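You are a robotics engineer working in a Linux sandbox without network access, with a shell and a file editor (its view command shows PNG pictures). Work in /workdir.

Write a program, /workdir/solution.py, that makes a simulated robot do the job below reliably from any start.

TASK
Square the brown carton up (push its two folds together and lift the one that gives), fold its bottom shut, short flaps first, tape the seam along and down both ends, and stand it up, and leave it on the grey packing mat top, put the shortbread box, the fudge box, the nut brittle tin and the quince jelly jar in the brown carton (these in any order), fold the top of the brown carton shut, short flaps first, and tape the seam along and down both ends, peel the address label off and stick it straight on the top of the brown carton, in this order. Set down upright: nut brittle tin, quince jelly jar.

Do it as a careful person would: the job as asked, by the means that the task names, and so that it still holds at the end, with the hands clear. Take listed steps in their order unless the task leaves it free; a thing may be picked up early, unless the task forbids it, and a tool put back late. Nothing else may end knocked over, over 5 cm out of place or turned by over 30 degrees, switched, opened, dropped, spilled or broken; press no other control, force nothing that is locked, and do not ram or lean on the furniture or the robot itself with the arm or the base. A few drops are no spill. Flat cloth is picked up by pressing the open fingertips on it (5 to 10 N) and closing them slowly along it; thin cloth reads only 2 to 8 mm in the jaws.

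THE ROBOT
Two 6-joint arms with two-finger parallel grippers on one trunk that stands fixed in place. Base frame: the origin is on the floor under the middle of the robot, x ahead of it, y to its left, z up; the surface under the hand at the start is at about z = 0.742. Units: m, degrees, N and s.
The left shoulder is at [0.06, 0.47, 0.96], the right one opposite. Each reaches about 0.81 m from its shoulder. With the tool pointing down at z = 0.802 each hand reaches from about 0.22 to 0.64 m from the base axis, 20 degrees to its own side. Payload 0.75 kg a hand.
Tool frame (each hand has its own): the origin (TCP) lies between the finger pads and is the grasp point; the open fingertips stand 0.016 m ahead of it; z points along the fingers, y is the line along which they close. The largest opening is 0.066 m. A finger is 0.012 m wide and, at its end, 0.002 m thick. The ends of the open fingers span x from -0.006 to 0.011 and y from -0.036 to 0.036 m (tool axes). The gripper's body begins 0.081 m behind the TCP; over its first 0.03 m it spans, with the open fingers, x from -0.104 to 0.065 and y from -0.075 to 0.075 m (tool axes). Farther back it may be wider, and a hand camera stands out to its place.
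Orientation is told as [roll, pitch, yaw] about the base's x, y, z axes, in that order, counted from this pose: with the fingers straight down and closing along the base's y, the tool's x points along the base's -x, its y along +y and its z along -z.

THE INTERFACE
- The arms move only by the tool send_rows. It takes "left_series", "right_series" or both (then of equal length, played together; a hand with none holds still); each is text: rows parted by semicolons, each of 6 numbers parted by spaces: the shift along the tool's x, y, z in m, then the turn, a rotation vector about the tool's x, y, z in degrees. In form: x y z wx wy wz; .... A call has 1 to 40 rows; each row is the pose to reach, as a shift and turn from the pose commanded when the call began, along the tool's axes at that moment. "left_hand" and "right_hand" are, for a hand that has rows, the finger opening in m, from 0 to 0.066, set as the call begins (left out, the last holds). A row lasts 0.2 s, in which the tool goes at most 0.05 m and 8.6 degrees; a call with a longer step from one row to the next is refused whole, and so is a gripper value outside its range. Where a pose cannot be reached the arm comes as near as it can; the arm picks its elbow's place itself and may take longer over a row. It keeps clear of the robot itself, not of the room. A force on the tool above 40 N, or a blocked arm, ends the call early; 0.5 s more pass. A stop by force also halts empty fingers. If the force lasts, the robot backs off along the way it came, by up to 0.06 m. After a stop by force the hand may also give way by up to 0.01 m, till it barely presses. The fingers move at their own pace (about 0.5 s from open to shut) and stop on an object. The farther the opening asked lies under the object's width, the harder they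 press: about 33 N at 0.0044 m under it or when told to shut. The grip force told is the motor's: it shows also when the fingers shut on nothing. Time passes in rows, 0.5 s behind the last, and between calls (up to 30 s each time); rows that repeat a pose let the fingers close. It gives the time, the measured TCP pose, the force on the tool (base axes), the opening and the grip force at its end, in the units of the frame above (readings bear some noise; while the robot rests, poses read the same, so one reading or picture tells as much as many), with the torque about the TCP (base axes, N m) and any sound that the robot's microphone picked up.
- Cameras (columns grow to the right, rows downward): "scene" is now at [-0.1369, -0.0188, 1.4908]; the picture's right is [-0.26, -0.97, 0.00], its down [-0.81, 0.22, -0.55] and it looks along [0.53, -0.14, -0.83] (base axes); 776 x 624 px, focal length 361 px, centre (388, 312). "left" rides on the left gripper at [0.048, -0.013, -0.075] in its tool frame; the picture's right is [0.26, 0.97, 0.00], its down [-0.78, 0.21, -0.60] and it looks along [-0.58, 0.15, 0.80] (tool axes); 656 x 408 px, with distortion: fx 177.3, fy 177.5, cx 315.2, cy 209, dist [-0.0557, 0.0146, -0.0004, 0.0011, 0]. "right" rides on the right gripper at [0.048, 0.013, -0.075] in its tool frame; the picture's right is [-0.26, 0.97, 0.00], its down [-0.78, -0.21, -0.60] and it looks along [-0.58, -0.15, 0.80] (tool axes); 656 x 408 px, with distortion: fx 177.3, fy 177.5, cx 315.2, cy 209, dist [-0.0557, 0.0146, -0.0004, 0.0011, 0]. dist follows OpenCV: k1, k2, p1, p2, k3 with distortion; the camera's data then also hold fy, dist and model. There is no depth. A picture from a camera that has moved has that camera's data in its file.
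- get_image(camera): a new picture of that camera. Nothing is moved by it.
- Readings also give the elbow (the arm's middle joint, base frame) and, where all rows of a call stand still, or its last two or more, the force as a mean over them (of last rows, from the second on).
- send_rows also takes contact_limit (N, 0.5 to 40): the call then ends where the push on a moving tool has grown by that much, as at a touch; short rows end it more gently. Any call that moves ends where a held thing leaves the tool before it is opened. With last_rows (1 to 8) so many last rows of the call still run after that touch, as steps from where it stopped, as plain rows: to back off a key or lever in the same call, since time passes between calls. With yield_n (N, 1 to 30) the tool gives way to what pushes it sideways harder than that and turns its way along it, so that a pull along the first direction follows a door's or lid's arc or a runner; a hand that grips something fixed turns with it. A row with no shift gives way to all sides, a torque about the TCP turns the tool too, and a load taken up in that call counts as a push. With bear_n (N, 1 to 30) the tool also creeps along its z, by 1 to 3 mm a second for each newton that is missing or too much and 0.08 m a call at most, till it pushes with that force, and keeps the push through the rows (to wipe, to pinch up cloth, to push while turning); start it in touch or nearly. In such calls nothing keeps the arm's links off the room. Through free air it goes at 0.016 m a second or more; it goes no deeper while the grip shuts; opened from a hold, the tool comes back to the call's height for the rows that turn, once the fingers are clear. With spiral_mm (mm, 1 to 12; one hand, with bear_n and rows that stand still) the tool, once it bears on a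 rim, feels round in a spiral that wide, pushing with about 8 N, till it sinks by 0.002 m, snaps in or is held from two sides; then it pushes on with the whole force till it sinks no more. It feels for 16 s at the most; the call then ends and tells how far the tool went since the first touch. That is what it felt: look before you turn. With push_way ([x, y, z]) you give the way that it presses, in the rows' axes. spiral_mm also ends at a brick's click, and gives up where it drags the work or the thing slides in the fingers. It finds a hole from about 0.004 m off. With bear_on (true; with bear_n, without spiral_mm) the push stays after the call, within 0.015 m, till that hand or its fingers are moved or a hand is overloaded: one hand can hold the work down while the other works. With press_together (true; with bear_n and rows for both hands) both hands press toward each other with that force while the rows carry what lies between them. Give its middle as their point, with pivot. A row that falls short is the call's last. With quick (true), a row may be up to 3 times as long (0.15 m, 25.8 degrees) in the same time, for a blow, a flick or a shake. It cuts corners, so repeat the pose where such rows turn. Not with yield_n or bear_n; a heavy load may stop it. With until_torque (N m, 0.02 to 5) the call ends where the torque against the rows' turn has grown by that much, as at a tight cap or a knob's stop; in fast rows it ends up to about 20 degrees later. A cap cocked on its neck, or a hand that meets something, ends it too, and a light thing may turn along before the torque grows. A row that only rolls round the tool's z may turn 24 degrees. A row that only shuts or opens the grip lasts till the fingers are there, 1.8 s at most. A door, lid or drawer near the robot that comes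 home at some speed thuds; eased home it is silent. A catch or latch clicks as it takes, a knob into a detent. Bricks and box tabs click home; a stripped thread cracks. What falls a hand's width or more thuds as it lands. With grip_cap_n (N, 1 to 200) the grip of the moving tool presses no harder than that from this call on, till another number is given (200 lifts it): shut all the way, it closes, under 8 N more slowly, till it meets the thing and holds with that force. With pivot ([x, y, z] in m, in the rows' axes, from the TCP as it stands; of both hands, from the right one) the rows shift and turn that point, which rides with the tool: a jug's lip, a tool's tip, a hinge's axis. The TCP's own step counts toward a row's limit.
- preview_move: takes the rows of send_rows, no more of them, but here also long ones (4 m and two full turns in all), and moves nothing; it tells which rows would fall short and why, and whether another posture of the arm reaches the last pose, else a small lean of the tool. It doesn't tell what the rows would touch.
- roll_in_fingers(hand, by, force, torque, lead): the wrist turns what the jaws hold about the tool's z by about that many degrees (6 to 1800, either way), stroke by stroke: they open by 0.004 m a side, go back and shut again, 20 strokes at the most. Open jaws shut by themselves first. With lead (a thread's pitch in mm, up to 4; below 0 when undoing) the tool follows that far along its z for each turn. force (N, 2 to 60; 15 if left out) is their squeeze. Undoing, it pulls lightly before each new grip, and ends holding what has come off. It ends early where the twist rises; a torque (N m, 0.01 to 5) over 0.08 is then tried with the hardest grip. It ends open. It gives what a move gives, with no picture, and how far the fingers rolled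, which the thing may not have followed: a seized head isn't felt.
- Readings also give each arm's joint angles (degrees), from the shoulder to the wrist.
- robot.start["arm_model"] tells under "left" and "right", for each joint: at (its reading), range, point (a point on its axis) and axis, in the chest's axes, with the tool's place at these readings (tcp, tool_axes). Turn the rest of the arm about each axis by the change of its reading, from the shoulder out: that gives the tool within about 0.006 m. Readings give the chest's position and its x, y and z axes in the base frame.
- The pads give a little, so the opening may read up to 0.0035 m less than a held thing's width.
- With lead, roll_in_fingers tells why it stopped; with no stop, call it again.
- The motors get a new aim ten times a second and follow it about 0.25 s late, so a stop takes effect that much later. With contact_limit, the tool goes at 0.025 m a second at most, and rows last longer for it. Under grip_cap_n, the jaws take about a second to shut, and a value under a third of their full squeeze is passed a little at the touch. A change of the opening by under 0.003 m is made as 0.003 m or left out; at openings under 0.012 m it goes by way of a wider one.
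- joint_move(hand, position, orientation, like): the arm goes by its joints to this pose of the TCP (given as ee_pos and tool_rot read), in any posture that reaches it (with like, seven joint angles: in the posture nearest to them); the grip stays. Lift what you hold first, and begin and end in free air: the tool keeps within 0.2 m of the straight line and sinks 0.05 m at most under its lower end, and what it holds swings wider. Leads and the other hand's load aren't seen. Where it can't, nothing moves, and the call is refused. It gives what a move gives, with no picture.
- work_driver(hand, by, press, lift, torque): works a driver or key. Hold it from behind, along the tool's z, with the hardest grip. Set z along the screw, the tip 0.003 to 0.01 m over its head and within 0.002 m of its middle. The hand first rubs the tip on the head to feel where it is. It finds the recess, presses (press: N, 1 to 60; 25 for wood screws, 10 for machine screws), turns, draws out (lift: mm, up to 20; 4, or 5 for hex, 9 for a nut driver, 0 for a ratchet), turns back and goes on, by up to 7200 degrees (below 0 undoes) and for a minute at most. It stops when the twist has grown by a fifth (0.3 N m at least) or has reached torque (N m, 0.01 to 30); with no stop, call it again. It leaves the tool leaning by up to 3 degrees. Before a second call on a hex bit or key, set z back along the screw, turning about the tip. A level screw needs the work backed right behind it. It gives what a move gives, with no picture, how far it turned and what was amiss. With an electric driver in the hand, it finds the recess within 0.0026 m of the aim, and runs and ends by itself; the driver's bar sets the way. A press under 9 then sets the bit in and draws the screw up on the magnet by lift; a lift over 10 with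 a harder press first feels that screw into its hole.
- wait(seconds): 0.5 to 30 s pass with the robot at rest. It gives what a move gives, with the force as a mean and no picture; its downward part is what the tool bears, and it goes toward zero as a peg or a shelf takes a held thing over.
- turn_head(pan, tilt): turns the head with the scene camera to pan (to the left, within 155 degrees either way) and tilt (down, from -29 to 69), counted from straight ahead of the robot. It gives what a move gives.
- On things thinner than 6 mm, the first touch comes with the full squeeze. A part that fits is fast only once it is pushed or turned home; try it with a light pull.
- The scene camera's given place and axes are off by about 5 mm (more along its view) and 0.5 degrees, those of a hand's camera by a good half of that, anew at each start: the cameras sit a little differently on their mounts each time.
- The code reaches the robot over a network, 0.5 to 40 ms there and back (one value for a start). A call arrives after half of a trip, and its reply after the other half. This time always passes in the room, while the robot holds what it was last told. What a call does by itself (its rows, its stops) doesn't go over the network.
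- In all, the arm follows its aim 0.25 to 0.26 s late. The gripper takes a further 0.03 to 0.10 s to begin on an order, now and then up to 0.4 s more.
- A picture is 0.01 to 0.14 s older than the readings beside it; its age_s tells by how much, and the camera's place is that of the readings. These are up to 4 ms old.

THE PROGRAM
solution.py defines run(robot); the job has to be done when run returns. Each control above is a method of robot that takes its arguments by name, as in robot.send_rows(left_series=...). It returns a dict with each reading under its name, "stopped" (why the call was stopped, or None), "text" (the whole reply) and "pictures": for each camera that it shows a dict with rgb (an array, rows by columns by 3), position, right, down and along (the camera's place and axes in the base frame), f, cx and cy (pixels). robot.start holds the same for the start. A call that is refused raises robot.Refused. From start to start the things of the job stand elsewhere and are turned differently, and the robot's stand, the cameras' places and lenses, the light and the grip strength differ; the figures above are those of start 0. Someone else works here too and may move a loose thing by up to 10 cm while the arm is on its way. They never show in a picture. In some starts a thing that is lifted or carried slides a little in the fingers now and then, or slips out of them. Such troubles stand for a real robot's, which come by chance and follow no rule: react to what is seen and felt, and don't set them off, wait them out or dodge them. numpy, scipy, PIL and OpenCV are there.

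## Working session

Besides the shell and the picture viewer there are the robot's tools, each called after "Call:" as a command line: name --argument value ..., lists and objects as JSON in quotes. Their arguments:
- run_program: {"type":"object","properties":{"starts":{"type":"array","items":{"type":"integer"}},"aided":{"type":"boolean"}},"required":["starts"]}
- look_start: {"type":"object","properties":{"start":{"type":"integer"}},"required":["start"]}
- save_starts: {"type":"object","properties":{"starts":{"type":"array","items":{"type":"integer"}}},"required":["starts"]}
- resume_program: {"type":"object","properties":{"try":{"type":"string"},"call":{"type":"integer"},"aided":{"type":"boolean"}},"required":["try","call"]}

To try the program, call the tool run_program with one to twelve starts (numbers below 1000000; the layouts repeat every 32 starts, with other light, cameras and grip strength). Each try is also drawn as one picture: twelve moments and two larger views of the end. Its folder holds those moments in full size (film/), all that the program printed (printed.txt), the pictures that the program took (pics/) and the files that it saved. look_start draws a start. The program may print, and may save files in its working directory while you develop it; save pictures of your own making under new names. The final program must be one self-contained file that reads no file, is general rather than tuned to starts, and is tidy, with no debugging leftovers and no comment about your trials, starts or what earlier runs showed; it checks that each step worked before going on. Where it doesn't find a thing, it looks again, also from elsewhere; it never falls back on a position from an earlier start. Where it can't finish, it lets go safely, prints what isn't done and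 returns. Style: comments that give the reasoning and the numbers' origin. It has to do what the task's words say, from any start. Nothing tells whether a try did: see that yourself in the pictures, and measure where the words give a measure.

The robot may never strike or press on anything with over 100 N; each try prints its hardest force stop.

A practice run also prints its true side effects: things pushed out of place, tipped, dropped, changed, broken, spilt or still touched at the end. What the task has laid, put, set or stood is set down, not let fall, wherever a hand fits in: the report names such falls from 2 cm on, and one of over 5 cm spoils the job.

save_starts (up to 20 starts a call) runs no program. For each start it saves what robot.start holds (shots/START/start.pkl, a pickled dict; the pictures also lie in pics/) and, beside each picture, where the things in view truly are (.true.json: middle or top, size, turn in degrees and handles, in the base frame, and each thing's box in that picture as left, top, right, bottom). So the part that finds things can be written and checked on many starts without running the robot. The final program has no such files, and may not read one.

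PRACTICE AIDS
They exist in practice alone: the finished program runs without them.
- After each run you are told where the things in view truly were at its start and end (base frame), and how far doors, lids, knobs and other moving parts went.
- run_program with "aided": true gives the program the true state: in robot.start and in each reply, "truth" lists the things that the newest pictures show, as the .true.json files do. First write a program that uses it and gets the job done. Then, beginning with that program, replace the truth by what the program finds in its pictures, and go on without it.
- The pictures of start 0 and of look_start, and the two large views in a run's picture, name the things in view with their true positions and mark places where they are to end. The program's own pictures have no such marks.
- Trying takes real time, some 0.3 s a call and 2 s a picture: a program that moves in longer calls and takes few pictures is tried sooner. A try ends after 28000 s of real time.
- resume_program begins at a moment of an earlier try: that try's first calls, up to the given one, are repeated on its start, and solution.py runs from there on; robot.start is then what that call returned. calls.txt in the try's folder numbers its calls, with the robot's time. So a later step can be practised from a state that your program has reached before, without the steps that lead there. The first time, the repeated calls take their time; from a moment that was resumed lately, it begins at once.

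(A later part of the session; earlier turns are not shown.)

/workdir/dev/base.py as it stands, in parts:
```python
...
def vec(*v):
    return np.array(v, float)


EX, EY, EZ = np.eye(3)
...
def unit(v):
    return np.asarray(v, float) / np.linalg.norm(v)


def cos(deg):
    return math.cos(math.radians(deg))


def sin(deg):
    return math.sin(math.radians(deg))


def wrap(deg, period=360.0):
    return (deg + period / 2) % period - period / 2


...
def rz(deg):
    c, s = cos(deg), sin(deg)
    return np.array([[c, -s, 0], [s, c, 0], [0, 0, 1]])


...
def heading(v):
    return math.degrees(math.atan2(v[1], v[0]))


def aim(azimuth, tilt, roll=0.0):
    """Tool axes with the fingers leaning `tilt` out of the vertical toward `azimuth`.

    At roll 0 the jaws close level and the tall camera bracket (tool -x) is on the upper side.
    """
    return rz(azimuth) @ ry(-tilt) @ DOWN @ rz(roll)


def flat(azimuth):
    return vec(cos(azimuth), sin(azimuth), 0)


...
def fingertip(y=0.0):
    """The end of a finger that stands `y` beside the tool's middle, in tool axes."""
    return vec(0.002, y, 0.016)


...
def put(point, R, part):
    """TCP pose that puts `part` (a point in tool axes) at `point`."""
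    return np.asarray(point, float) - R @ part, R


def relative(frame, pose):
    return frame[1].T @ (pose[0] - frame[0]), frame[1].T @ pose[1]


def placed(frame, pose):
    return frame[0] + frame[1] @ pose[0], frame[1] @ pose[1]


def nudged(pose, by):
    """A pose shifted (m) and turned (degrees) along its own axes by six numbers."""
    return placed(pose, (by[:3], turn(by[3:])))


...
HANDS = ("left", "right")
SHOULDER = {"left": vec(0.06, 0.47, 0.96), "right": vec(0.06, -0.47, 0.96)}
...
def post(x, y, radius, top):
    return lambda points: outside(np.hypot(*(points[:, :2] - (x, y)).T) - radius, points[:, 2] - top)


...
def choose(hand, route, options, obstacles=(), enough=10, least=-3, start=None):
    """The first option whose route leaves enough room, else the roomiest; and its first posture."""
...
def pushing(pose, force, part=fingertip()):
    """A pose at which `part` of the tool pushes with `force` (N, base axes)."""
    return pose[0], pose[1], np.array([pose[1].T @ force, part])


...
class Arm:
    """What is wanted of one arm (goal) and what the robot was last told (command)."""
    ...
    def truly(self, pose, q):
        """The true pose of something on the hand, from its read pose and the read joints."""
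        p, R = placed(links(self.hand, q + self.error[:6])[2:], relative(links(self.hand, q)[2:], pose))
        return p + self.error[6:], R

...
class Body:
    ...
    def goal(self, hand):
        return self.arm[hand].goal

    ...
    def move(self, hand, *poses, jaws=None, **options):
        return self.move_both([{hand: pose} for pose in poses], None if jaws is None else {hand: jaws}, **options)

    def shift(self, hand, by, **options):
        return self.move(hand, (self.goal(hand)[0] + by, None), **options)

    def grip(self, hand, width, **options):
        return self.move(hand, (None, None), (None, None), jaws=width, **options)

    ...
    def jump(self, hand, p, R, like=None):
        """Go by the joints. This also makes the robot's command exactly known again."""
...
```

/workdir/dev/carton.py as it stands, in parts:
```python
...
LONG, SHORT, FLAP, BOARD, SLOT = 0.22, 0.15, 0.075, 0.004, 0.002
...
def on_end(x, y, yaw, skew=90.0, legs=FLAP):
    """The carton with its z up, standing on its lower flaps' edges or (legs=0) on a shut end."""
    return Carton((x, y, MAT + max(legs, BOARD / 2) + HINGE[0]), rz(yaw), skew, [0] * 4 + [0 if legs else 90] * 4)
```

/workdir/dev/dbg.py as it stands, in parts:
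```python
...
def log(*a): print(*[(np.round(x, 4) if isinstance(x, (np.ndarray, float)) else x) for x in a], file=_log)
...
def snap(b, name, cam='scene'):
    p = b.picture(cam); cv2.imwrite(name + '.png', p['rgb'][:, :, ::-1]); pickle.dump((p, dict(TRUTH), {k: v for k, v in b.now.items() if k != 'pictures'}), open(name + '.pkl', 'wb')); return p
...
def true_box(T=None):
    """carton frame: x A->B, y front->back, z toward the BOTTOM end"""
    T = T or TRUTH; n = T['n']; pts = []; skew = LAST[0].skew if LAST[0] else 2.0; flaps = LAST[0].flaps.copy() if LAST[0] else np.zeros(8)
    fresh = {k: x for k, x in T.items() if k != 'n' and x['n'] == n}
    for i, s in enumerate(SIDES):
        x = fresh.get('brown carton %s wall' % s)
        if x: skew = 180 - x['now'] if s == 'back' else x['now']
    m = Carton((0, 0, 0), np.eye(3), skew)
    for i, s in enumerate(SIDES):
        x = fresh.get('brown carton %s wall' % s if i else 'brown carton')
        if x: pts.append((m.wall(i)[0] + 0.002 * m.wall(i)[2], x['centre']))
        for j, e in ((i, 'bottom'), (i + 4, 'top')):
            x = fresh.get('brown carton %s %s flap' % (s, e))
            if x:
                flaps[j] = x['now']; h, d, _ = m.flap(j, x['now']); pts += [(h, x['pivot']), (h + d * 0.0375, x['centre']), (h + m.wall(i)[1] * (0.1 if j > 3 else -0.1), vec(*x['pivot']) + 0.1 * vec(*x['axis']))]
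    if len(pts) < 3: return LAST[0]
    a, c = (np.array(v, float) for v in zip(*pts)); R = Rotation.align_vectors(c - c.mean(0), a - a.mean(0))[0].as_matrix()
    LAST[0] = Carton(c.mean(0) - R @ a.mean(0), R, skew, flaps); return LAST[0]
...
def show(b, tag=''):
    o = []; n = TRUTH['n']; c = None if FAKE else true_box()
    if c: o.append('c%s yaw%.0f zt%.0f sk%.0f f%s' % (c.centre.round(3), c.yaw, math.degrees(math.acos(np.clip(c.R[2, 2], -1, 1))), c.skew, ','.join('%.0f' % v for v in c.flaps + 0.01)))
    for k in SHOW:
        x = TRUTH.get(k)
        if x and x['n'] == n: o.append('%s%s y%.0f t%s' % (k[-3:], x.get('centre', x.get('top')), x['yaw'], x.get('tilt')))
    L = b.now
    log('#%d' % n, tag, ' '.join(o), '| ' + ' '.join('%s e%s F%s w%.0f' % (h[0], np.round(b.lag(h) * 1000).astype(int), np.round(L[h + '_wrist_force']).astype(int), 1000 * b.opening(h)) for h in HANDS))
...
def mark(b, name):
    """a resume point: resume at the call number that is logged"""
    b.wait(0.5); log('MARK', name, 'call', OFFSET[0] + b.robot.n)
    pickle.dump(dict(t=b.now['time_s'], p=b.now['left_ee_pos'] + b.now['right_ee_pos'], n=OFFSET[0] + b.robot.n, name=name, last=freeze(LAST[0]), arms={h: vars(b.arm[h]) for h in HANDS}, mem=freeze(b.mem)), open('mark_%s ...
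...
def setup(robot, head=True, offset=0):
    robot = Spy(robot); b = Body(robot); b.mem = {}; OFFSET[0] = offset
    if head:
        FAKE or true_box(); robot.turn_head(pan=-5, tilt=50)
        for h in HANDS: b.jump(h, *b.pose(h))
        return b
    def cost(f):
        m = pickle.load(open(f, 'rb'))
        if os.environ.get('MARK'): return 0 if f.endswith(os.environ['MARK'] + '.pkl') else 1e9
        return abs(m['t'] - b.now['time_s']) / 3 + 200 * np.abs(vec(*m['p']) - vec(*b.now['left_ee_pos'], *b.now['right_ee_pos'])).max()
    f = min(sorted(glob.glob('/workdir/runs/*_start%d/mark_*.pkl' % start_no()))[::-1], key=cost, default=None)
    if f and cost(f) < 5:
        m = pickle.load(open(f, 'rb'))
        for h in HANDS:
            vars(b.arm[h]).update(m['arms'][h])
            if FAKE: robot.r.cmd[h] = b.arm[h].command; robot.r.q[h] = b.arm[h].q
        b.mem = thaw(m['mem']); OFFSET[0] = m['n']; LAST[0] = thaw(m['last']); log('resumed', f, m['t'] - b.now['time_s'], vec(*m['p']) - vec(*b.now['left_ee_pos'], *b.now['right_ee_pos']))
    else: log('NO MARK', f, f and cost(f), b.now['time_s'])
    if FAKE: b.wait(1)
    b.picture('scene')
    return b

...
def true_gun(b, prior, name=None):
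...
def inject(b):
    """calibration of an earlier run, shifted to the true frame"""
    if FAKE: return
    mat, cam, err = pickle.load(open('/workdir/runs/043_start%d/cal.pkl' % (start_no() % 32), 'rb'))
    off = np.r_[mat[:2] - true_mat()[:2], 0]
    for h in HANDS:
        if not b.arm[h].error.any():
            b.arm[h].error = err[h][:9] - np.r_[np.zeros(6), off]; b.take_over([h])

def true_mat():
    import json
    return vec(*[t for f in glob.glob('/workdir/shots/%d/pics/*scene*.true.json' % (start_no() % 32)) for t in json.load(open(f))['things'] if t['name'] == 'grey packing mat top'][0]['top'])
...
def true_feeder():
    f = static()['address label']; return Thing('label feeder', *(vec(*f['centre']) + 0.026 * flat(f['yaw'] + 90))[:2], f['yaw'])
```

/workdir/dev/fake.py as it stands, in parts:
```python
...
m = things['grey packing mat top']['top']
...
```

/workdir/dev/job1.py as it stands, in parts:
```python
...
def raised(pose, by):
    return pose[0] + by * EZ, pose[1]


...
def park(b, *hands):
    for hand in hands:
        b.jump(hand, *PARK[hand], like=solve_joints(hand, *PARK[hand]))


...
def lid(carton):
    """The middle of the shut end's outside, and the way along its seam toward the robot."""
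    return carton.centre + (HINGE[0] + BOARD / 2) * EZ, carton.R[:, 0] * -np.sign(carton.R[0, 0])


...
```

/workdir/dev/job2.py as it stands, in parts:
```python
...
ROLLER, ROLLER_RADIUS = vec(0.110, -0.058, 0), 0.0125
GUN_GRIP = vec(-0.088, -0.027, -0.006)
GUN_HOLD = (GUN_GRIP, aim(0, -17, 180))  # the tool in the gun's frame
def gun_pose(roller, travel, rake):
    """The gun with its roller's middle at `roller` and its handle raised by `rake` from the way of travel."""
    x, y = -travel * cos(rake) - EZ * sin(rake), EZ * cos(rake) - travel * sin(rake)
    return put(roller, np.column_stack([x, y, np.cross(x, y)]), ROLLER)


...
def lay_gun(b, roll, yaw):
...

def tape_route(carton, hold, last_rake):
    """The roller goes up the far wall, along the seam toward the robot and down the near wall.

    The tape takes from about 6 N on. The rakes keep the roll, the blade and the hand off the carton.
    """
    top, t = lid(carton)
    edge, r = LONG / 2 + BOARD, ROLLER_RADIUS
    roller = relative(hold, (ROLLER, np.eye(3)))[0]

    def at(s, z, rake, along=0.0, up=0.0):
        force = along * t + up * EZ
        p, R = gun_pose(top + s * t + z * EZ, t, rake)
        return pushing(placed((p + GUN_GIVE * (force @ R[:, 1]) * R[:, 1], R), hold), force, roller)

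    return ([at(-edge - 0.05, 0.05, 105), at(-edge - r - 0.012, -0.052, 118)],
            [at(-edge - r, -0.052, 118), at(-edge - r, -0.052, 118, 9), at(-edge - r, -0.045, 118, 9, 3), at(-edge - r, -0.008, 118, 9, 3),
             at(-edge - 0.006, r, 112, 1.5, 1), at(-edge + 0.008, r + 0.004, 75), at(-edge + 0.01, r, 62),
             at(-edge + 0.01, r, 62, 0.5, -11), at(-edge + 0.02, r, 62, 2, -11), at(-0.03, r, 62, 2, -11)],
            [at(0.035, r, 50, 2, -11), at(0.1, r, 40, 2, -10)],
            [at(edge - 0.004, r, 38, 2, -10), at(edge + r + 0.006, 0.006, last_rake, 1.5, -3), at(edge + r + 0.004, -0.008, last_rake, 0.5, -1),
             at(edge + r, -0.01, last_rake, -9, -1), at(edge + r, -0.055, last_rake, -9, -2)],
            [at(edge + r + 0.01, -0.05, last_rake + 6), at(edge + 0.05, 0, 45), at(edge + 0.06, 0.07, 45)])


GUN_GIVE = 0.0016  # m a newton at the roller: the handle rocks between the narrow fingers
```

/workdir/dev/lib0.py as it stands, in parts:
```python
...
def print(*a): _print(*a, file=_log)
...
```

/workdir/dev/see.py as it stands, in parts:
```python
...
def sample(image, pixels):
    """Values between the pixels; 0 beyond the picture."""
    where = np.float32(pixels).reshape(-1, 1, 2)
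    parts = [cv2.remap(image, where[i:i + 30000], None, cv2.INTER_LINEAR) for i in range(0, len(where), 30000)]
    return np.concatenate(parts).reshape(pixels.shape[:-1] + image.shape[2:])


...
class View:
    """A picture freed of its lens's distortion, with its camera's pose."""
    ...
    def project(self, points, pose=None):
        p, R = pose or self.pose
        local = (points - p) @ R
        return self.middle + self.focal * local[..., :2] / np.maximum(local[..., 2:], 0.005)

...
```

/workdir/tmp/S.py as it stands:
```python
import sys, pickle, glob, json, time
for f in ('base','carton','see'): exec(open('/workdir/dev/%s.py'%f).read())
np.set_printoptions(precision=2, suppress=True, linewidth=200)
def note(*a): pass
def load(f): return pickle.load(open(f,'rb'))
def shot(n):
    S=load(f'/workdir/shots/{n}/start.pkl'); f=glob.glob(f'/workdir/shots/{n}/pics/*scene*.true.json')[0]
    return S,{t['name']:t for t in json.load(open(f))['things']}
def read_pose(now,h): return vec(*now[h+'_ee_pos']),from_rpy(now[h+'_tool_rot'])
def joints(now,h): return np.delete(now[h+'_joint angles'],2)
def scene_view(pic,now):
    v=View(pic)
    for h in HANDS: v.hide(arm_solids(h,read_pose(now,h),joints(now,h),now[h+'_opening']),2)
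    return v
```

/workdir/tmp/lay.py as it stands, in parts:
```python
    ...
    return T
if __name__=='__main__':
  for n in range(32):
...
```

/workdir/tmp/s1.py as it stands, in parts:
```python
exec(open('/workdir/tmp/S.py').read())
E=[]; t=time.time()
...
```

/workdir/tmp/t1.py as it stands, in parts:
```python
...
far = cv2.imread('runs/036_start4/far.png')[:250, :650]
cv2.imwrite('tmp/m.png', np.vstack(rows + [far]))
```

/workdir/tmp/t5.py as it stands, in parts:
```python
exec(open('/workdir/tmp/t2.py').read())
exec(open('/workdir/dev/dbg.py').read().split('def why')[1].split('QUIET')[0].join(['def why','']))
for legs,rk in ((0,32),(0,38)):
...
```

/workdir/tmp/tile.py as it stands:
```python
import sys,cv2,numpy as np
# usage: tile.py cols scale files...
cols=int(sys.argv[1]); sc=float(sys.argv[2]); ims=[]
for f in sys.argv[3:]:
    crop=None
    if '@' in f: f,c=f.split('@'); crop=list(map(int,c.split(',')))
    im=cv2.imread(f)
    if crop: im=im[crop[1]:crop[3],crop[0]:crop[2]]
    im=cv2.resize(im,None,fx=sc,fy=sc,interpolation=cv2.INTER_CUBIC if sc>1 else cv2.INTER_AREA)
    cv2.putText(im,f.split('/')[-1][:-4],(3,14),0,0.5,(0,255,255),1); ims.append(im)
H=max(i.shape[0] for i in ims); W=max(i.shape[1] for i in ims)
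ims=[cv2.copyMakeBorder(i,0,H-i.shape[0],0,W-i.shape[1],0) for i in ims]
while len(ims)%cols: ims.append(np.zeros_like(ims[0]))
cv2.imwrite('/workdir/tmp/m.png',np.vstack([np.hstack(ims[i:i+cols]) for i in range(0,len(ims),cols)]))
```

```bash
cd /workdir && cat > tmp/faces.py <<'E'
"""faces.py run name... : rectified lid and end walls (dev), using the run's calibration"""
import sys; sys.argv0=sys.argv[:]
exec(open('/workdir/tmp/S.py').read())
import os; os.chdir('/tmp'); exec(open('/workdir/dev/dbg.py').read()); os.chdir('/workdir')
def calview(f, n):
    pic,T,now=load(f); mat,cam,err=load('/workdir/runs/043_start%d/cal.pkl'%n); os.environ['FAKE']=str(n)
    off=np.r_[mat[:2]-true_mat()[:2],0]; v=View(pic)
    if pic.get('dist') is None or len(pic['rgb'])>500: p,R=nudged(v.told,cam); v.pose=(p-off,R)
    else:
        h=min(HANDS,key=lambda h:np.linalg.norm(vec(*now[h+'_ee_pos'])-v.told[0])); a=Arm(h); a.error=err[h][:9]-np.r_[np.zeros(6),off]
        v.pose=nudged(a.truly(v.told,joints(now,h)),err[h][9:])
    return v,T,now
if __name__=='__main__':
    rows=[]
    for f in sys.argv[1:]:
        v,T,now=calview(f,int(f.split('start')[1].split('/')[0])%32)
        g=T['brown carton']; x=true_box(T); c=x or on_end(*g['centre'][:2],g['yaw']); yaw=wrap(c.yaw,180); t=-flat(yaw); l=flat(yaw+90); top=c.centre+0.053*EZ
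        s,y=np.meshgrid(np.arange(-0.234,0.234,0.0005),np.arange(-0.09,0.09,0.0005))
        P=top+s.clip(-.114,.114)[...,None]*t+y[...,None]*l-np.maximum(abs(s)-.114,0)[...,None]*EZ
        im=sample(v.rgb,v.project(P)).astype(np.uint8)[...,::-1].copy()
        for k in (-.22,-.114,.114,.22): cv2.line(im,(int((k+.234)*2000),0),(int((k+.234)*2000),30),(0,0,255),1)
        for k in np.arange(-.19,.2,.019): cv2.line(im,(int((k+.234)*2000),350),(int((k+.234)*2000),360),(255,0,0),1)
        cv2.putText(im,f[-25:]+'  far <- -> near',(5,50),0,.5,(0,255,255)); rows.append(im)
    cv2.imwrite('tmp/m.png',np.vstack(rows))
E
python3 tmp/faces.py runs/063_start4/far.pkl runs/063_start4/M.pkl runs/061_start4/M.pkl
```

```text
(no output)
```

View /workdir/tmp/m.png

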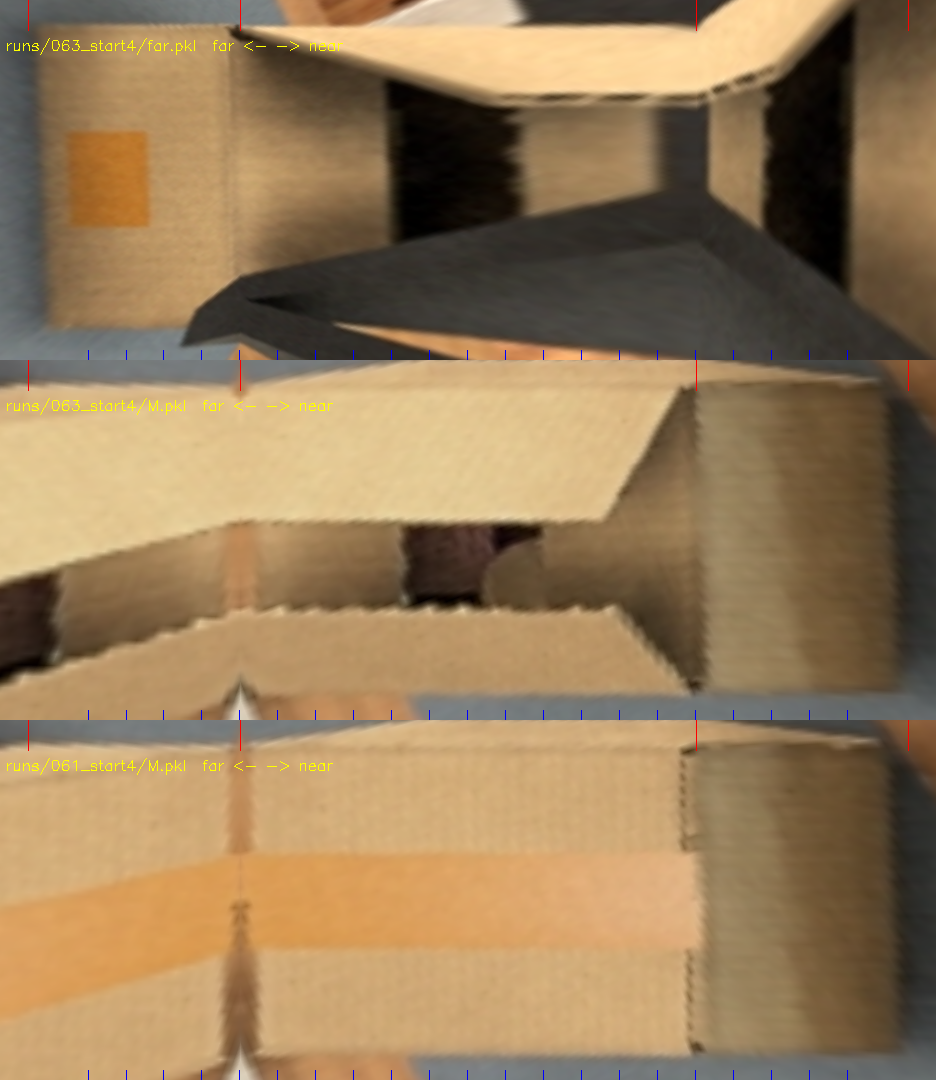

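```bash
cd /workdir && python3 - <<'E'
s=open('dev/job2.py').read()
a=s.index('def tape_route(')
s=s[:a]+'''GUN_GIVE = 0.002  # m a newton at the roller: the handle rocks between the narrow fingers


def tape_stations(last_rake):
    """The roller's way up the far wall, along the seam toward the robot and down the near wall.

    Each station is (along the seam, above the lid, rake, push along the seam, push upward). The tape
    takes from about 6 N on. The rakes keep the roll, the blade and the hand off the carton.
    """
    edge, r = LONG / 2 + BOARD, ROLLER_RADIUS
    wall = edge + r
    return ([(-wall - 0.04, 0.05, 105, 0, 0), (-wall - 0.012, -0.05, 118, 0, 0)],
            [(-wall, -0.05, 118, 4, 1)] + [(-wall, z, 118, 8, 2) for z in (-0.05, -0.035, -0.02, -0.005)]
            + [(-wall - 0.004, 0.004, 116, 0, 0), (-edge - 0.006, r + 0.006, 105, 0, 0), (-edge + 0.008, r + 0.006, 62, 0, 0)],
            [(-edge + 0.008, r, 62, 0.5, -6)] + [(s, r, 62, 2, -10) for s in np.linspace(-edge + 0.008, -0.03, 4)],
            [(s, r, np.interp(s, (-0.03, 0.1), (62, 40)), 2, -10) for s in (0, 0.03, 0.06, 0.085, edge - 0.006)],
            [(edge, r + 0.004, last_rake, 0, 0), (wall + 0.008, r + 0.004, last_rake, 0, 0), (wall + 0.006, -0.006, last_rake, 0, 0),
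             (wall, -0.006, last_rake, -4, 0), (wall, -0.008, last_rake, -8, 0)] + [(wall, z, last_rake, -8, -2) for z in (-0.02, -0.035, -0.05)],
            [(wall + 0.01, -0.05, last_rake + 6, 0, 0), (edge + 0.05, 0, 45, 0, 0), (edge + 0.06, 0.07, 45, 0, 0)])


class TapeGun:
    """The gun in the right hand. It shifts in the fingers with every push, so the hand's camera keeps track of it."""

    def __init__(self, carton, hold=GUN_HOLD):
        self.top, self.seam = lid(carton)
        self.hold, self.load = hold, 0.0  # the tool in the gun's frame, and the push across the handle when that was seen

    def pose_for(self, s, z, rake, along, up):
        force = along * self.seam + up * EZ
        p, R = gun_pose(self.top + s * self.seam + z * EZ, self.seam, rake)
        across = unit(np.cross(ROLLER - GUN_GRIP, -EZ))
        load = force @ R @ across
        pose = placed((p + GUN_GIVE * (load - self.load) * R @ across, R), self.hold)
        return pushing(pose, force, relative(self.hold, (ROLLER, np.eye(3)))[0]), load

    def roll(self, b, stations):
        """Go from station to station; how often the tape was heard to pay out."""
        rips = 0
        for station in stations:
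            pose, load = self.pose_for(*station)
            b.move("right", pose, step=0.006 if any(station[3:]) else 0.012, swing=4)
            rips += b.now["text"].count("rip,") + b.now["text"].count("heard: rip")
            self.hold, self.load = see_hold(b, self, station), load
        return rips
'''
open('dev/job2.py','w').write(s)
E
cat > dev/e26.py <<'E'


look = true_carton
K = [0]
def see_hold(b, gun, station):
    top, t = gun.top, gun.seam; left = np.cross(t, EZ); tool_now = b.pose('right'); K[0] += 1
    g = true_gun(b, placed(tool_now, relative(gun.hold, (np.zeros(3), np.eye(3)))), 's%02d' % K[0]); h = relative(g, tool_now)
    if not FAKE: snap(b, 'g%02d' % K[0], 'right'); pickle.dump((g, h), open('h%02d.pkl' % K[0], 'wb'))
    r = g[0] + g[1] @ ROLLER - top; arm = b.arm['right']
    log('#%d want %.3f %.3f F%s got s%.3f y%.3f z%.3f rake %.0f lean %.0f skew %.0f' % (b.robot.n, *station[:2], station[3:], r @ t, r @ left, r[2], math.degrees(math.atan2(-g[1][2, 0], -g[1][:, 0] @ t)), math.degrees(g[1][2, 2]), math.degrees(g[1][:, 2] @ t)), (1000 * (relative(h, (ROLLER, np.eye(3)))[0] - relative(GUN_HOLD, (ROLLER, np.eye(3)))[0])).round(), b.force('right').round(), '' if FAKE else true_box().centre.round(3)); return h
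def peer(b, point, facing, obstacles):
    CAM = {'left': (vec(0.048, -0.013, -0.075), vec(-0.58, 0.15, 0.80)), 'right': (vec(0.048, 0.013, -0.075), vec(-0.58, -0.15, 0.80))}
    for hand in ('right', 'left'):
        def look_at_it(side, rise, far, az, tilt, roll):
            R = aim(heading(point - SHOULDER[hand]) + az, tilt, roll)
            return [put(point + far * (flat(heading(facing) + side) * cos(rise) + EZ * sin(rise)), R, CAM[hand][0])]
        def sees(o):
            p, R = look_at_it(*o)[0]; d = unit(R.T @ (point - p) - CAM[hand][0]); return d @ CAM[hand][1] > cos(35) and d[0] < -0.6 and p[2] > 0.86
        try: o, q = choose(hand, look_at_it, filter(sees, product((0, 25, -25, 50, -50), (45, 55), (0.19, 0.23), (0, 45, -45, 90, -90), (10, 30, 50), range(-150, 180, 30))), obstacles, 8, 3)
        except Stuck: continue
        b.jump(hand, *look_at_it(*o)[0], like=q); b.grip(hand, 0.066); return hand
def run(robot):
    b = setup(robot, False); m = (0.46, -0.16); ob = [true_feeder(), post(m[0] + 0.05, m[1] - 0.29, 0.055, 0.80)]
    try:
        c = b.mem['c']; gun = TapeGun(c, b.mem['hold']); top, t = lid(c); left = np.cross(t, EZ)
        parts = tape_stations(36); gun.hold = see_hold(b, gun, parts[0][0])
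        for part in parts[:3]: log('rips', gun.roll(b, part))
        b.move('left', raised(b.goal('left'), 0.03), step=0.01); b.shift('left', 0.09 * left + 0.03 * EZ)
        log('rips', gun.roll(b, parts[3]))
        R = aim(heading(t) + 120, 55, 180 if b.goal('left')[1][2, 0] > 0 else 0); route = [put(top + y * left + z * EZ, R, fingertip()) for y, z in ((0.09, 0.05), (0.055, 0.02), (0.055, 0))]
        b.move('left', *route[:2], jaws=0.0); b.move('left', route[2], pushing(route[2], -14 * EZ), step=0.005); show(b, 'pressed')
        log('rips', gun.roll(b, parts[4]))
        b.move('right', *[gun.pose_for(*st)[0] for st in parts[5]]); b.shift('right', -0.12 * left)
        b.move('left', route[1], route[0]); lay_gun(b, *b.mem['gun']); park(b, *HANDS); snap(b, 'M'); c = look(b, c); show(b, 'M')
        h = peer(b, top - 0.114 * t - 0.03 * EZ, -t, [c, *ob]); snap(b, 'far', h); park(b, h); b.mem['c'] = c; mark(b, 'M')
    except Stuck as e: log('STUCK', e)
E
./mk job1 job2 job3 job4 e26; MARK=ready python3 dev/fake.py 4 | tail -5; tail -22 tmp/fake/log.txt | cut -c1-150
```

```text
fake 4 ok: calls 49 time 82
#20 want 0.000 0.013 F(2, -10) got s0.018 y-0.007 z0.009 rake 59 lean 3 skew -2 [-10.  -1. -17.] [ 0. -0.  1.] 
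#21 want 0.030 0.013 F(2, -10) got s0.047 y-0.007 z0.008 rake 54 lean 3 skew -2 [-10.  -1. -17.] [ 0. -0.  1.] 
#22 want 0.060 0.013 F(2, -10) got s0.076 y-0.007 z0.008 rake 50 lean 3 skew -2 [-10.  -1. -17.] [ 0. -0.  1.] 
#23 want 0.085 0.013 F(2, -10) got s0.101 y-0.008 z0.007 rake 46 lean 3 skew -1 [-10.  -1. -17.] [ 0. -0.  1.] 
#24 want 0.108 0.013 F(2, -10) got s0.123 y-0.008 z0.006 rake 43 lean 3 skew -1 [-10.  -1. -17.] [ 0. -0.  1.] 
rips 0
#26 pressed  | l e[ -3   9 -22] F[0 1 0] w0 r e[-6  1  1] F[0 0 1] w66
#27 want 0.114 0.017 F(0, 0) got s0.106 y-0.005 z0.037 rake 36 lean 1 skew -0 [-10.  -1. -17.] [ 0. -0.  1.] 
#28 want 0.135 0.017 F(0, 0) got s0.136 y-0.002 z0.029 rake 36 lean -0 skew -0 [-10.  -1. -17.] [ 0. -0.  1.] 
#29 want 0.133 -0.006 F(0, 0) got s0.134 y-0.002 z0.006 rake 36 lean 0 skew 0 [-10.  -1. -17.] [ 0. -0.  1.] 
#30 want 0.127 -0.006 F(-4, 0) got s0.107 y-0.004 z0.013 rake 35 lean -0 skew 3 [-10.  -1. -17.] [ 0. -0.  1.] 
#31 want 0.127 -0.008 F(-8, 0) got s0.090 y-0.008 z0.012 rake 34 lean -1 skew 5 [-10.  -1. -17.] [ 0. -0.  1.] 
#32 want 0.127 -0.020 F(-8, -2) got s0.095 y-0.010 z-0.009 rake 35 lean 0 skew 6 [-10.  -1. -17.] [ 0. -0.  1.] 
#33 want 0.127 -0.035 F(-8, -2) got s0.092 y-0.011 z-0.022 rake 35 lean 0 skew 6 [-10.  -1. -17.] [ 0. -0.  1.] 
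#34 want 0.127 -0.050 F(-8, -2) got s0.092 y-0.011 z-0.037 rake 35 lean 0 skew 6 [-10.  -1. -17.] [ 0. -0.  1.] 
rips 0
#41 hanging  | l e[1 0 2] F[0 1 0] w0 r e[ -1   0 -10] F[0 0 1] w66
#42 down  | l e[1 0 2] F[0 1 0] w0 r e[0 0 0] F[0 0 1] w66
#44 laid  | l e[1 0 2] F[0 1 0] w0 r e[0 0 0] F[0 0 1] w45
#47 M  | l e[-1  0 -5] F[0 1 0] w0 r e[-1  0 -5] F[0 0 1] w45
r look_at_it room 12 (0, 45, 0.19, 45, 30, -120) [  19   53   45 -153  -68   -6] 
MARK M call 691
```

Call:
resume_program --try "061_start4" --call 639 --aided true

```text
start 4: the program ran to its end; ended at 936 s after 110 calls; force stops 0; side effects: none; picture: runs/064_start4/film.png
truly, at the start (base frame, m): grey packing mat top top [0.46, -0.16, 0.741], turned -90.0 degrees; shortbread box middle [0.419, 0.221, 0.76], turned -85.0 degrees; brown carton inside top [0.415, -0.085, 0.82], turned -90.0 degrees; fudge box middle [0.31, 0.113, 0.758], turned 94.0 degrees; nut brittle tin middle [0.491, 0.116, 0.771], turned -117.0 degrees; quince jelly jar middle [0.486, 0.243, 0.769], turned -96.0 degrees; address label middle [0.58, 0.15, 0.815], turned -90.0 degrees; brown carton left bottom flap middle [0.375, -0.05, 0.75], turned to 0.0 degrees (shut 90.0, open 0.0); brown carton front bottom flap middle [0.371, -0.085, 0.743], turned to 0.0 degrees (shut 90.0, open 0.0); brown carton back bottom flap middle [0.371, -0.235, 0.752], turned to 0.0 degrees (shut 90.0, open 0.0); brown carton left wall middle [0.46, -0.05, 0.75], turned to 2.0 degrees (shut 90.0, open 0.0); brown carton back wall middle [0.46, -0.235, 0.752], turned to 178.0 degrees (shut 90.0, open 0.0); label feeder middle [0.606, 0.15, 0.777], turned -90.0 degrees; brown carton left top flap middle [0.545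, -0.05, 0.75], turned to 0.0 degrees (shut 90.0, open 0.0); brown carton front top flap middle [0.549, -0.085, 0.743], turned to 0.0 degrees (shut 90.0, open 0.0)
truly, at the end (base frame, m): brown carton middle [0.411, -0.176, 0.794], turned 153.0 degrees; address label middle [0.58, 0.15, 0.815], turned -90.0 degrees; red tape gun middle [0.495, -0.469, 0.769], turned 25.0 degrees; brown carton front top flap middle [0.428, -0.142, 0.844], turned to 90.2 degrees (shut 90.0, open 0.0); brown carton right top flap middle [0.379, -0.073, 0.841], turned to 90.0 degrees (shut 90.0, open 0.0); yellow dot key middle [0.321, -0.755, 0.749], turned 0.0 degrees; brown carton back top flap middle [0.46, -0.072, 0.844], turned to 90.3 degrees (shut 90.0, open 0.0); blue dot key middle [0.38, -0.755, 0.749], turned 0.0 degrees
truly, parts that move: brown carton left bottom flap turns from 90 (shut) to 0 (open) degrees: 0 at the start, 0 to 0 on the way, 0 at the end; brown carton front bottom flap turns from 90 (shut) to 0 (open) degrees: 0 at the start, 0 to 0 on the way, 0 at the end; brown carton back bottom flap turns from 90 (shut) to 0 (open) degrees: 0 at the start, 0 to 0 on the way, 0 at the end; brown carton left wall turns from 90 (shut) to 0 (open) degrees: 2 at the start, 2 to 88.7 on the way, 88.7 at the end; brown carton back wall turns from 90 (shut) to 0 (open) degrees: 178 at the start, 91.3 to 178 on the way, 91.3 at the end; brown carton left top flap turns from 90 (shut) to 0 (open) degrees: 0 at the start, 0 to 90 on the way, 90 at the end; brown carton front top flap turns from 90 (shut) to 0 (open) degrees: 0 at the start, 0 to 90.3 on the way, 90.2 at the end; brown carton right top flap turns from 90 (shut) to 0 (open) degrees: 90 at the start, 90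 to 90 on the way, 90 at the end
```

```bash
cd /workdir && ./lg 70 170
```

```text
== runs/064_start4
resumed /workdir/runs/061_start4/mark_ready.pkl .8 [-.0004 -.0003 . -.0002 . .0009]
#3 want -.167 .050 F(0, 0) got s-.164 y-.013 z.053 rake 106 lean 4 skew -2 [-6. . -7.] [10. 1. -8.] [.444 -.107 .794]
#6 want -.167 .050 F(0, 0) got s-.167 y-.002 z.053 rake 105 lean 1 skew 1 [-5. -1. -6.] [1. . -1.] [.444 -.107 .794]
#9 want -.139 -.050 F(0, 0) got s-.137 y-.004 z-.046 rake 118 lean 1 skew 0 [-5. -2. -6.] [-8. -. -.] [.444 -.107 .794]
rips 0
TEXT 10 heard: rip
#12 want -.127 -.050 F(4, 1) got s-.128 y-.007 z-.046 rake 116 lean 0 skew -1 [-4. -8. -8.] [13. -. -8.] [.444 -.107 .794]
#15 want -.127 -.050 F(8, 2) got s-.128 y-.003 z-.052 rake 113 lean 1 skew -1 [-3. -23. -10.] [11. -2. -8.] [.444 -.107 .794]
#18 want -.127 -.035 F(8, 2) got s-.127 y-.001 z-.041 rake 115 lean 1 skew -1 [-2. -32. -8.] [12. -1. -10.] [.444 -.107 .794]
TEXT 19 heard: rip
#21 want -.127 -.020 F(8, 2) got s-.127 y.004 z-.026 rake 115 lean 0 skew 1 [1. -39. -3.] [14. -. -9.] [.444 -.107 .794]
TEXT 22 heard: rip
#24 want -.127 -.005 F(8, 2) got s-.128 y.011 z-.010 rake 114 lean -0 skew 3 [4. -48. 7.] [5. -3. -9.] [.444 -.107 .794]
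TEXT 25 heard: rip
#27 want -.131 .004 F(0, 0) got s-.109 y-.004 z.027 rake 128 lean -0 skew -1 [5. -3. 8.] [-8. -2. -2.] [.444 -.107 .794]
#30 want -.120 .019 F(0, 0) got s-.117 y-.005 z.020 rake 106 lean 1 skew -1 [4. -3. 8.] [10. 2. -7.] [.444 -.107 .794]
#33 want -.106 .019 F(0, 0) got s-.099 y-.004 z.016 rake 65 lean 1 skew -0 [6. -1. 7.] [7. 2. -8.] [.444 -.107 .794]
rips 4
#36 want -.106 .013 F(.5, -6) got s-.098 y-.007 z.013 rake 62 lean 2 skew -0 [5. -3. 6.] [2. . 3.] [.444 -.107 .793]
#39 want -.106 .013 F(2, -10) got s-.098 y-.006 z.013 rake 61 lean 2 skew -1 [5. -4. 6.] [2. -1. 5.] [.444 -.107 .793]
TEXT 40 heard: rip
#42 want -.081 .013 F(2, -10) got s-.071 y-.005 z.013 rake 63 lean 2 skew -1 [5. -2. 7.] [5. 1. -1.] [.444 -.107 .793]
TEXT 43 heard: rip
#45 want -.055 .013 F(2, -10) got s-.048 y-.006 z.013 rake 62 lean 2 skew -0 [6. -4. 7.] [6. 2. -1.] [.444 -.107 .793]
TEXT 46 heard: rip
#48 want -.030 .013 F(2, -10) got s-.020 y-.009 z.013 rake 63 lean 3 skew -2 [5. -2. 6.] [5. 3. -1.] [.444 -.107 .793]
rips 3
TEXT 51 heard: rip
#53 want .000 .013 F(2, -10) got s.006 y-.007 z.014 rake 57 lean 2 skew 0 [5. -4. 6.] [5. 3. -1.] [.444 -.107 .794]
TEXT 54 heard: rip, rip
#56 want .030 .013 F(2, -10) got s.040 y-.006 z.013 rake 53 lean 2 skew -1 [6. -4. 7.] [6. 3. -2.] [.444 -.107 .794]
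TEXT 57 heard: rip
#59 want .060 .013 F(2, -10) got s.068 y-.010 z.013 rake 48 lean 2 skew 1 [6. -3. 5.] [1. 1. 4.] [.444 -.107 .794]
TEXT 60 heard: rip
#62 want .085 .013 F(2, -10) got s.087 y-.006 z.014 rake 43 lean 2 skew -1 [6. -7. 7.] [1. -. 5.] [.444 -.107 .794]
TEXT 63 heard: rip
#65 want .108 .013 F(2, -10) got s.132 y-.013 z-.008 rake 47 lean 4 skew -0 [6. -2. 6.] [-. -2. -2.] [.444 -.107 .794]
rips 6
#67 pressed c[.444 -.107 .794] yaw153 zt180 sk89 f90,90,90,90,90,90,90,90 | l e[1 1 3] F[-1 0 18] w0 r e[-4 0 -5] F[-1 -2 -2] w22
#70 want .114 .017 F(0, 0) got s.107 y-.004 z.027 rake 38 lean 2 skew -1 [6. -2. 7.] [-1. . -11.] [.444 -.107 .794]
#73 want .135 .017 F(0, 0) got s.141 y-.005 z.019 rake 38 lean 1 skew 0 [6. -2. 6.] [-1. -5. -1.] [.444 -.107 .794]
#76 want .133 -.006 F(0, 0) got s.140 y-.005 z-.004 rake 38 lean 1 skew -0 [5. 1. 7.] [-1. 1. -2.] [.444 -.107 .794]
#79 want .127 -.006 F(-4, 0) got s.125 y-.007 z-.005 rake 39 lean 2 skew 0 [5. 3. 7.] [. 6. -10.] [.444 -.107 .794]
#82 want .127 -.008 F(-8, 0) got s.125 y-.008 z-.013 rake 42 lean 1 skew 3 [4. 15. 8.] [-4. -2. -2.] [.444 -.107 .794]
#85 want .127 -.020 F(-8, -2) got s.125 y-.011 z-.031 rake 42 lean 2 skew 3 [2. 23. 10.] [-4. -2. -2.] [.444 -.107 .794]
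TEXT 86 heard: rip
#88 want .127 -.035 F(-8, -2) got s.125 y-.011 z-.044 rake 42 lean 2 skew 3 [1. 29. 11.] [-4. -1. -1.] [.444 -.107 .794]
TEXT 89 heard: snap, rip
#91 want .127 -.050 F(-8, -2) got s.125 y-.011 z-.059 rake 42 lean 2 skew 3 [. 35. 12.] [-5. -2. -1.] [.444 -.107 .794]
rips 1
TEXT 92 heard: snap
#98 hanging c[.444 -.107 .794] yaw153 zt180 sk89 f90,90,90,90,90,90,90,90 | l e[1 3 2] F[5 -3 -2] w0 r e[-1 0 -6] F[1 0 -1] w22
#99 down c[.444 -.107 .794] yaw153 zt180 sk89 f90,90,90,90,90,90,90,90 | l e[1 3 3] F[4 -2 -3] w0 r e[1 -1 2] F[0 0 9] w22
#101 laid c[.444 -.107 .794] yaw153 zt180 sk89 f90,90,90,90,90,90,90,90 | l e[1 2 4] F[3 -2 -2] w0 r e[0 -1 1] F[0 0 -4] w45
#105 M c[.444 -.107 .794] yaw153 zt180 sk89 f90,90,90,90,90,90,90,90 | l e[1 -2 -5] F[4 -2 2] w0 r e[2 0 -3] F[5 0 2] w45
r look_at_it room 12 (0, 45, .19, 45, 30, -120) [19 53 45 -153 -68 -6] 
MARK M call 749
```

```bash
cd /workdir && python3 tmp/faces.py runs/064_start4/far.pkl runs/064_start4/M.pkl; cp tmp/m.png tmp/m1.png; python3 tmp/tile.py 3 0.8 runs/064_start4/g0{3,5,8}.png runs/064_start4/g{13,24,28}.png
```

```text
(no output)
```

View /workdir/tmp/m1.png

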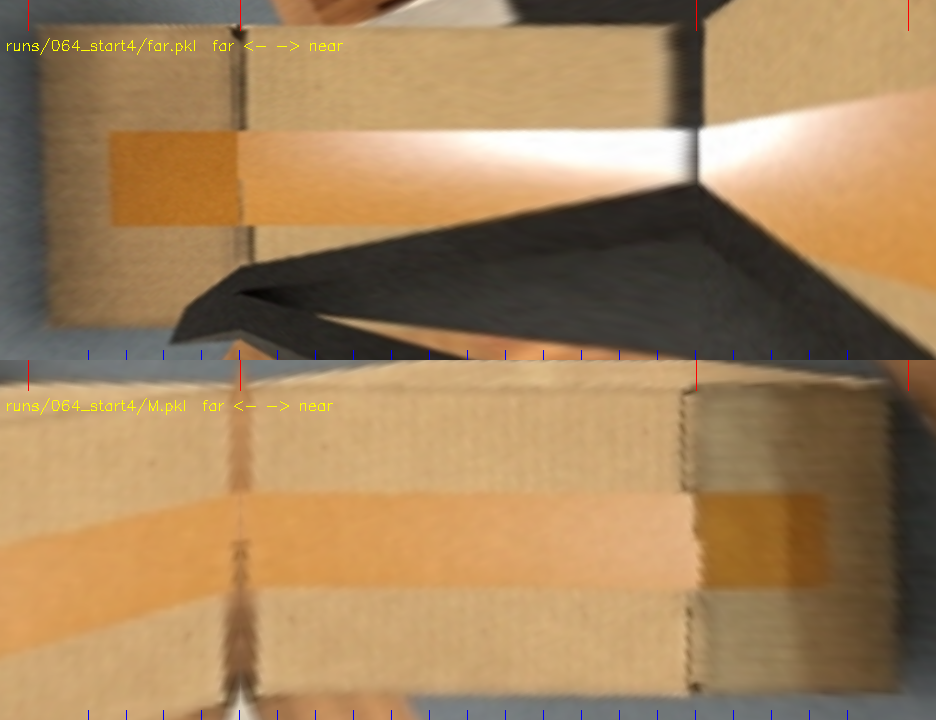

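View /workdir/tmp/m.png

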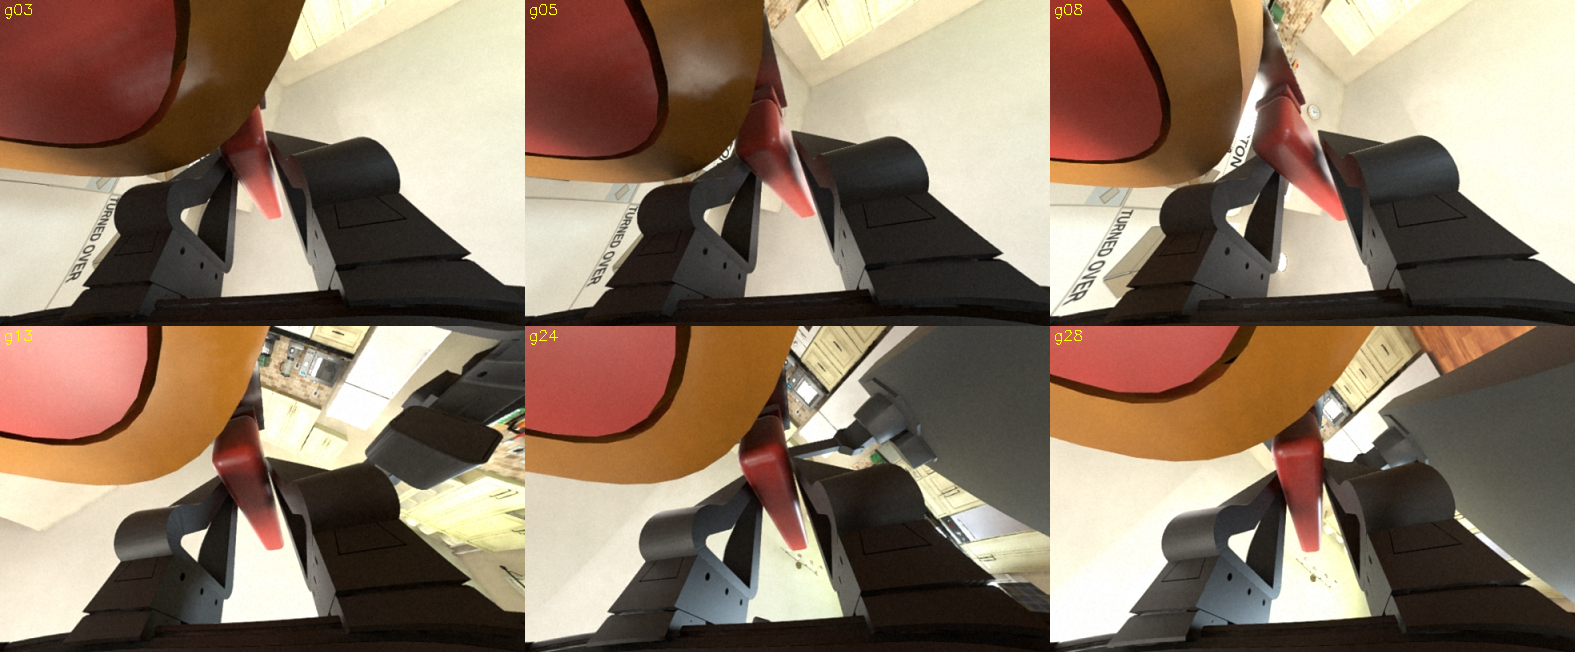

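```bash
cd /workdir
python3 - <<'E'
s=open('dev/job2.py').read()
s=s.replace('''        self.hold, self.load = hold, 0.0  # the tool in the gun's frame, and the push across the handle when that was seen
''','''        self.hold = hold  # the tool in the gun's frame while nothing pushes
''')
s=s.replace('''        across = unit(np.cross(ROLLER - GUN_GRIP, -EZ))
        load = force @ R @ across
        pose = placed((p + GUN_GIVE * (load - self.load) * R @ across, R), self.hold)
        return pushing(pose, force, relative(self.hold, (ROLLER, np.eye(3)))[0]), load
''','''        across = R @ unit(np.cross(ROLLER - GUN_GRIP, EZ))
        give = np.interp(force @ across, (-7, -4, 4, 7), (-0.014, -0.004, 0.004, 0.014))  # the handle rocks between the narrow fingers
        return pushing(placed((p + give * across, R), self.hold), force, relative(self.hold, (ROLLER, np.eye(3)))[0])
''')
s=s.replace('''            pose, load = self.pose_for(*station)
            b.move("right", pose,''','''            b.move("right", self.pose_for(*station),''')
s=s.replace('''            self.hold, self.load = see_hold(b, self, station), load
''','''            p, R = see_hold(b, self, station)
            self.hold = p, R @ rz(heading(R[0]))
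''')
s=s.replace('''GUN_GIVE = 0.002  # m a newton at the roller: the handle rocks between the narrow fingers


''','')
s=s.replace("(s, r, 62, 2, -10)","(s, r, 62, 1, -10)").replace("(62, 40)), 2, -10)","(62, 40)), 1, -10)")
open('dev/job2.py','w').write(s)
E
python3 - <<'E'
exec(open('/workdir/tmp/S.py').read())
print(aim(0,-17,180))
import json
for n in (4,7,12):
    S,T=shot(n)
    print({k:v for k,v in T['address label'].items()}); print(T.get('label feeder'))
E
python3 tmp/tile.py 2 4 runs/064_start4/M.png@240,230,400,350 shots/7/pics/000_scene.png@200,170,400,320 runs/064_start4/M.png@290,120,490,270  runs/064_start4/far.png@80,40,280,220
```

```text
[[ 0.96  0.   -0.29]
 [ 0.   -1.    0.  ]
 [-0.29 -0.   -0.96]]
{'name': 'address label', 'centre': [0.58, 0.15, 0.815], 'size': [0.076, 0.114, 0.0], 'yaw': -90.0, 'tilt': 0, 'foot_top_z': [0.814, 0.816], 'box': [273, 299, 306, 334]}
{'name': 'label feeder', 'centre': [0.606, 0.15, 0.777], 'size': [0.12, 0.118, 0.075], 'yaw': -90.0, 'tilt': 0, 'foot_top_z': [0.74, 0.815], 'box': [265, 292, 318, 344]}
{'name': 'address label', 'centre': [0.59, 0.17, 0.815], 'size': [0.076, 0.114, 0.0], 'yaw': -76.0, 'tilt': 0, 'foot_top_z': [0.814, 0.816], 'box': [240, 208, 271, 239]}
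None
{'name': 'address label', 'centre': [0.643, 0.137, 0.815], 'size': [0.076, 0.114, 0.0], 'yaw': -90.0, 'tilt': 0, 'foot_top_z': [0.814, 0.816], 'box': [256, 243, 283, 272]}
None
```

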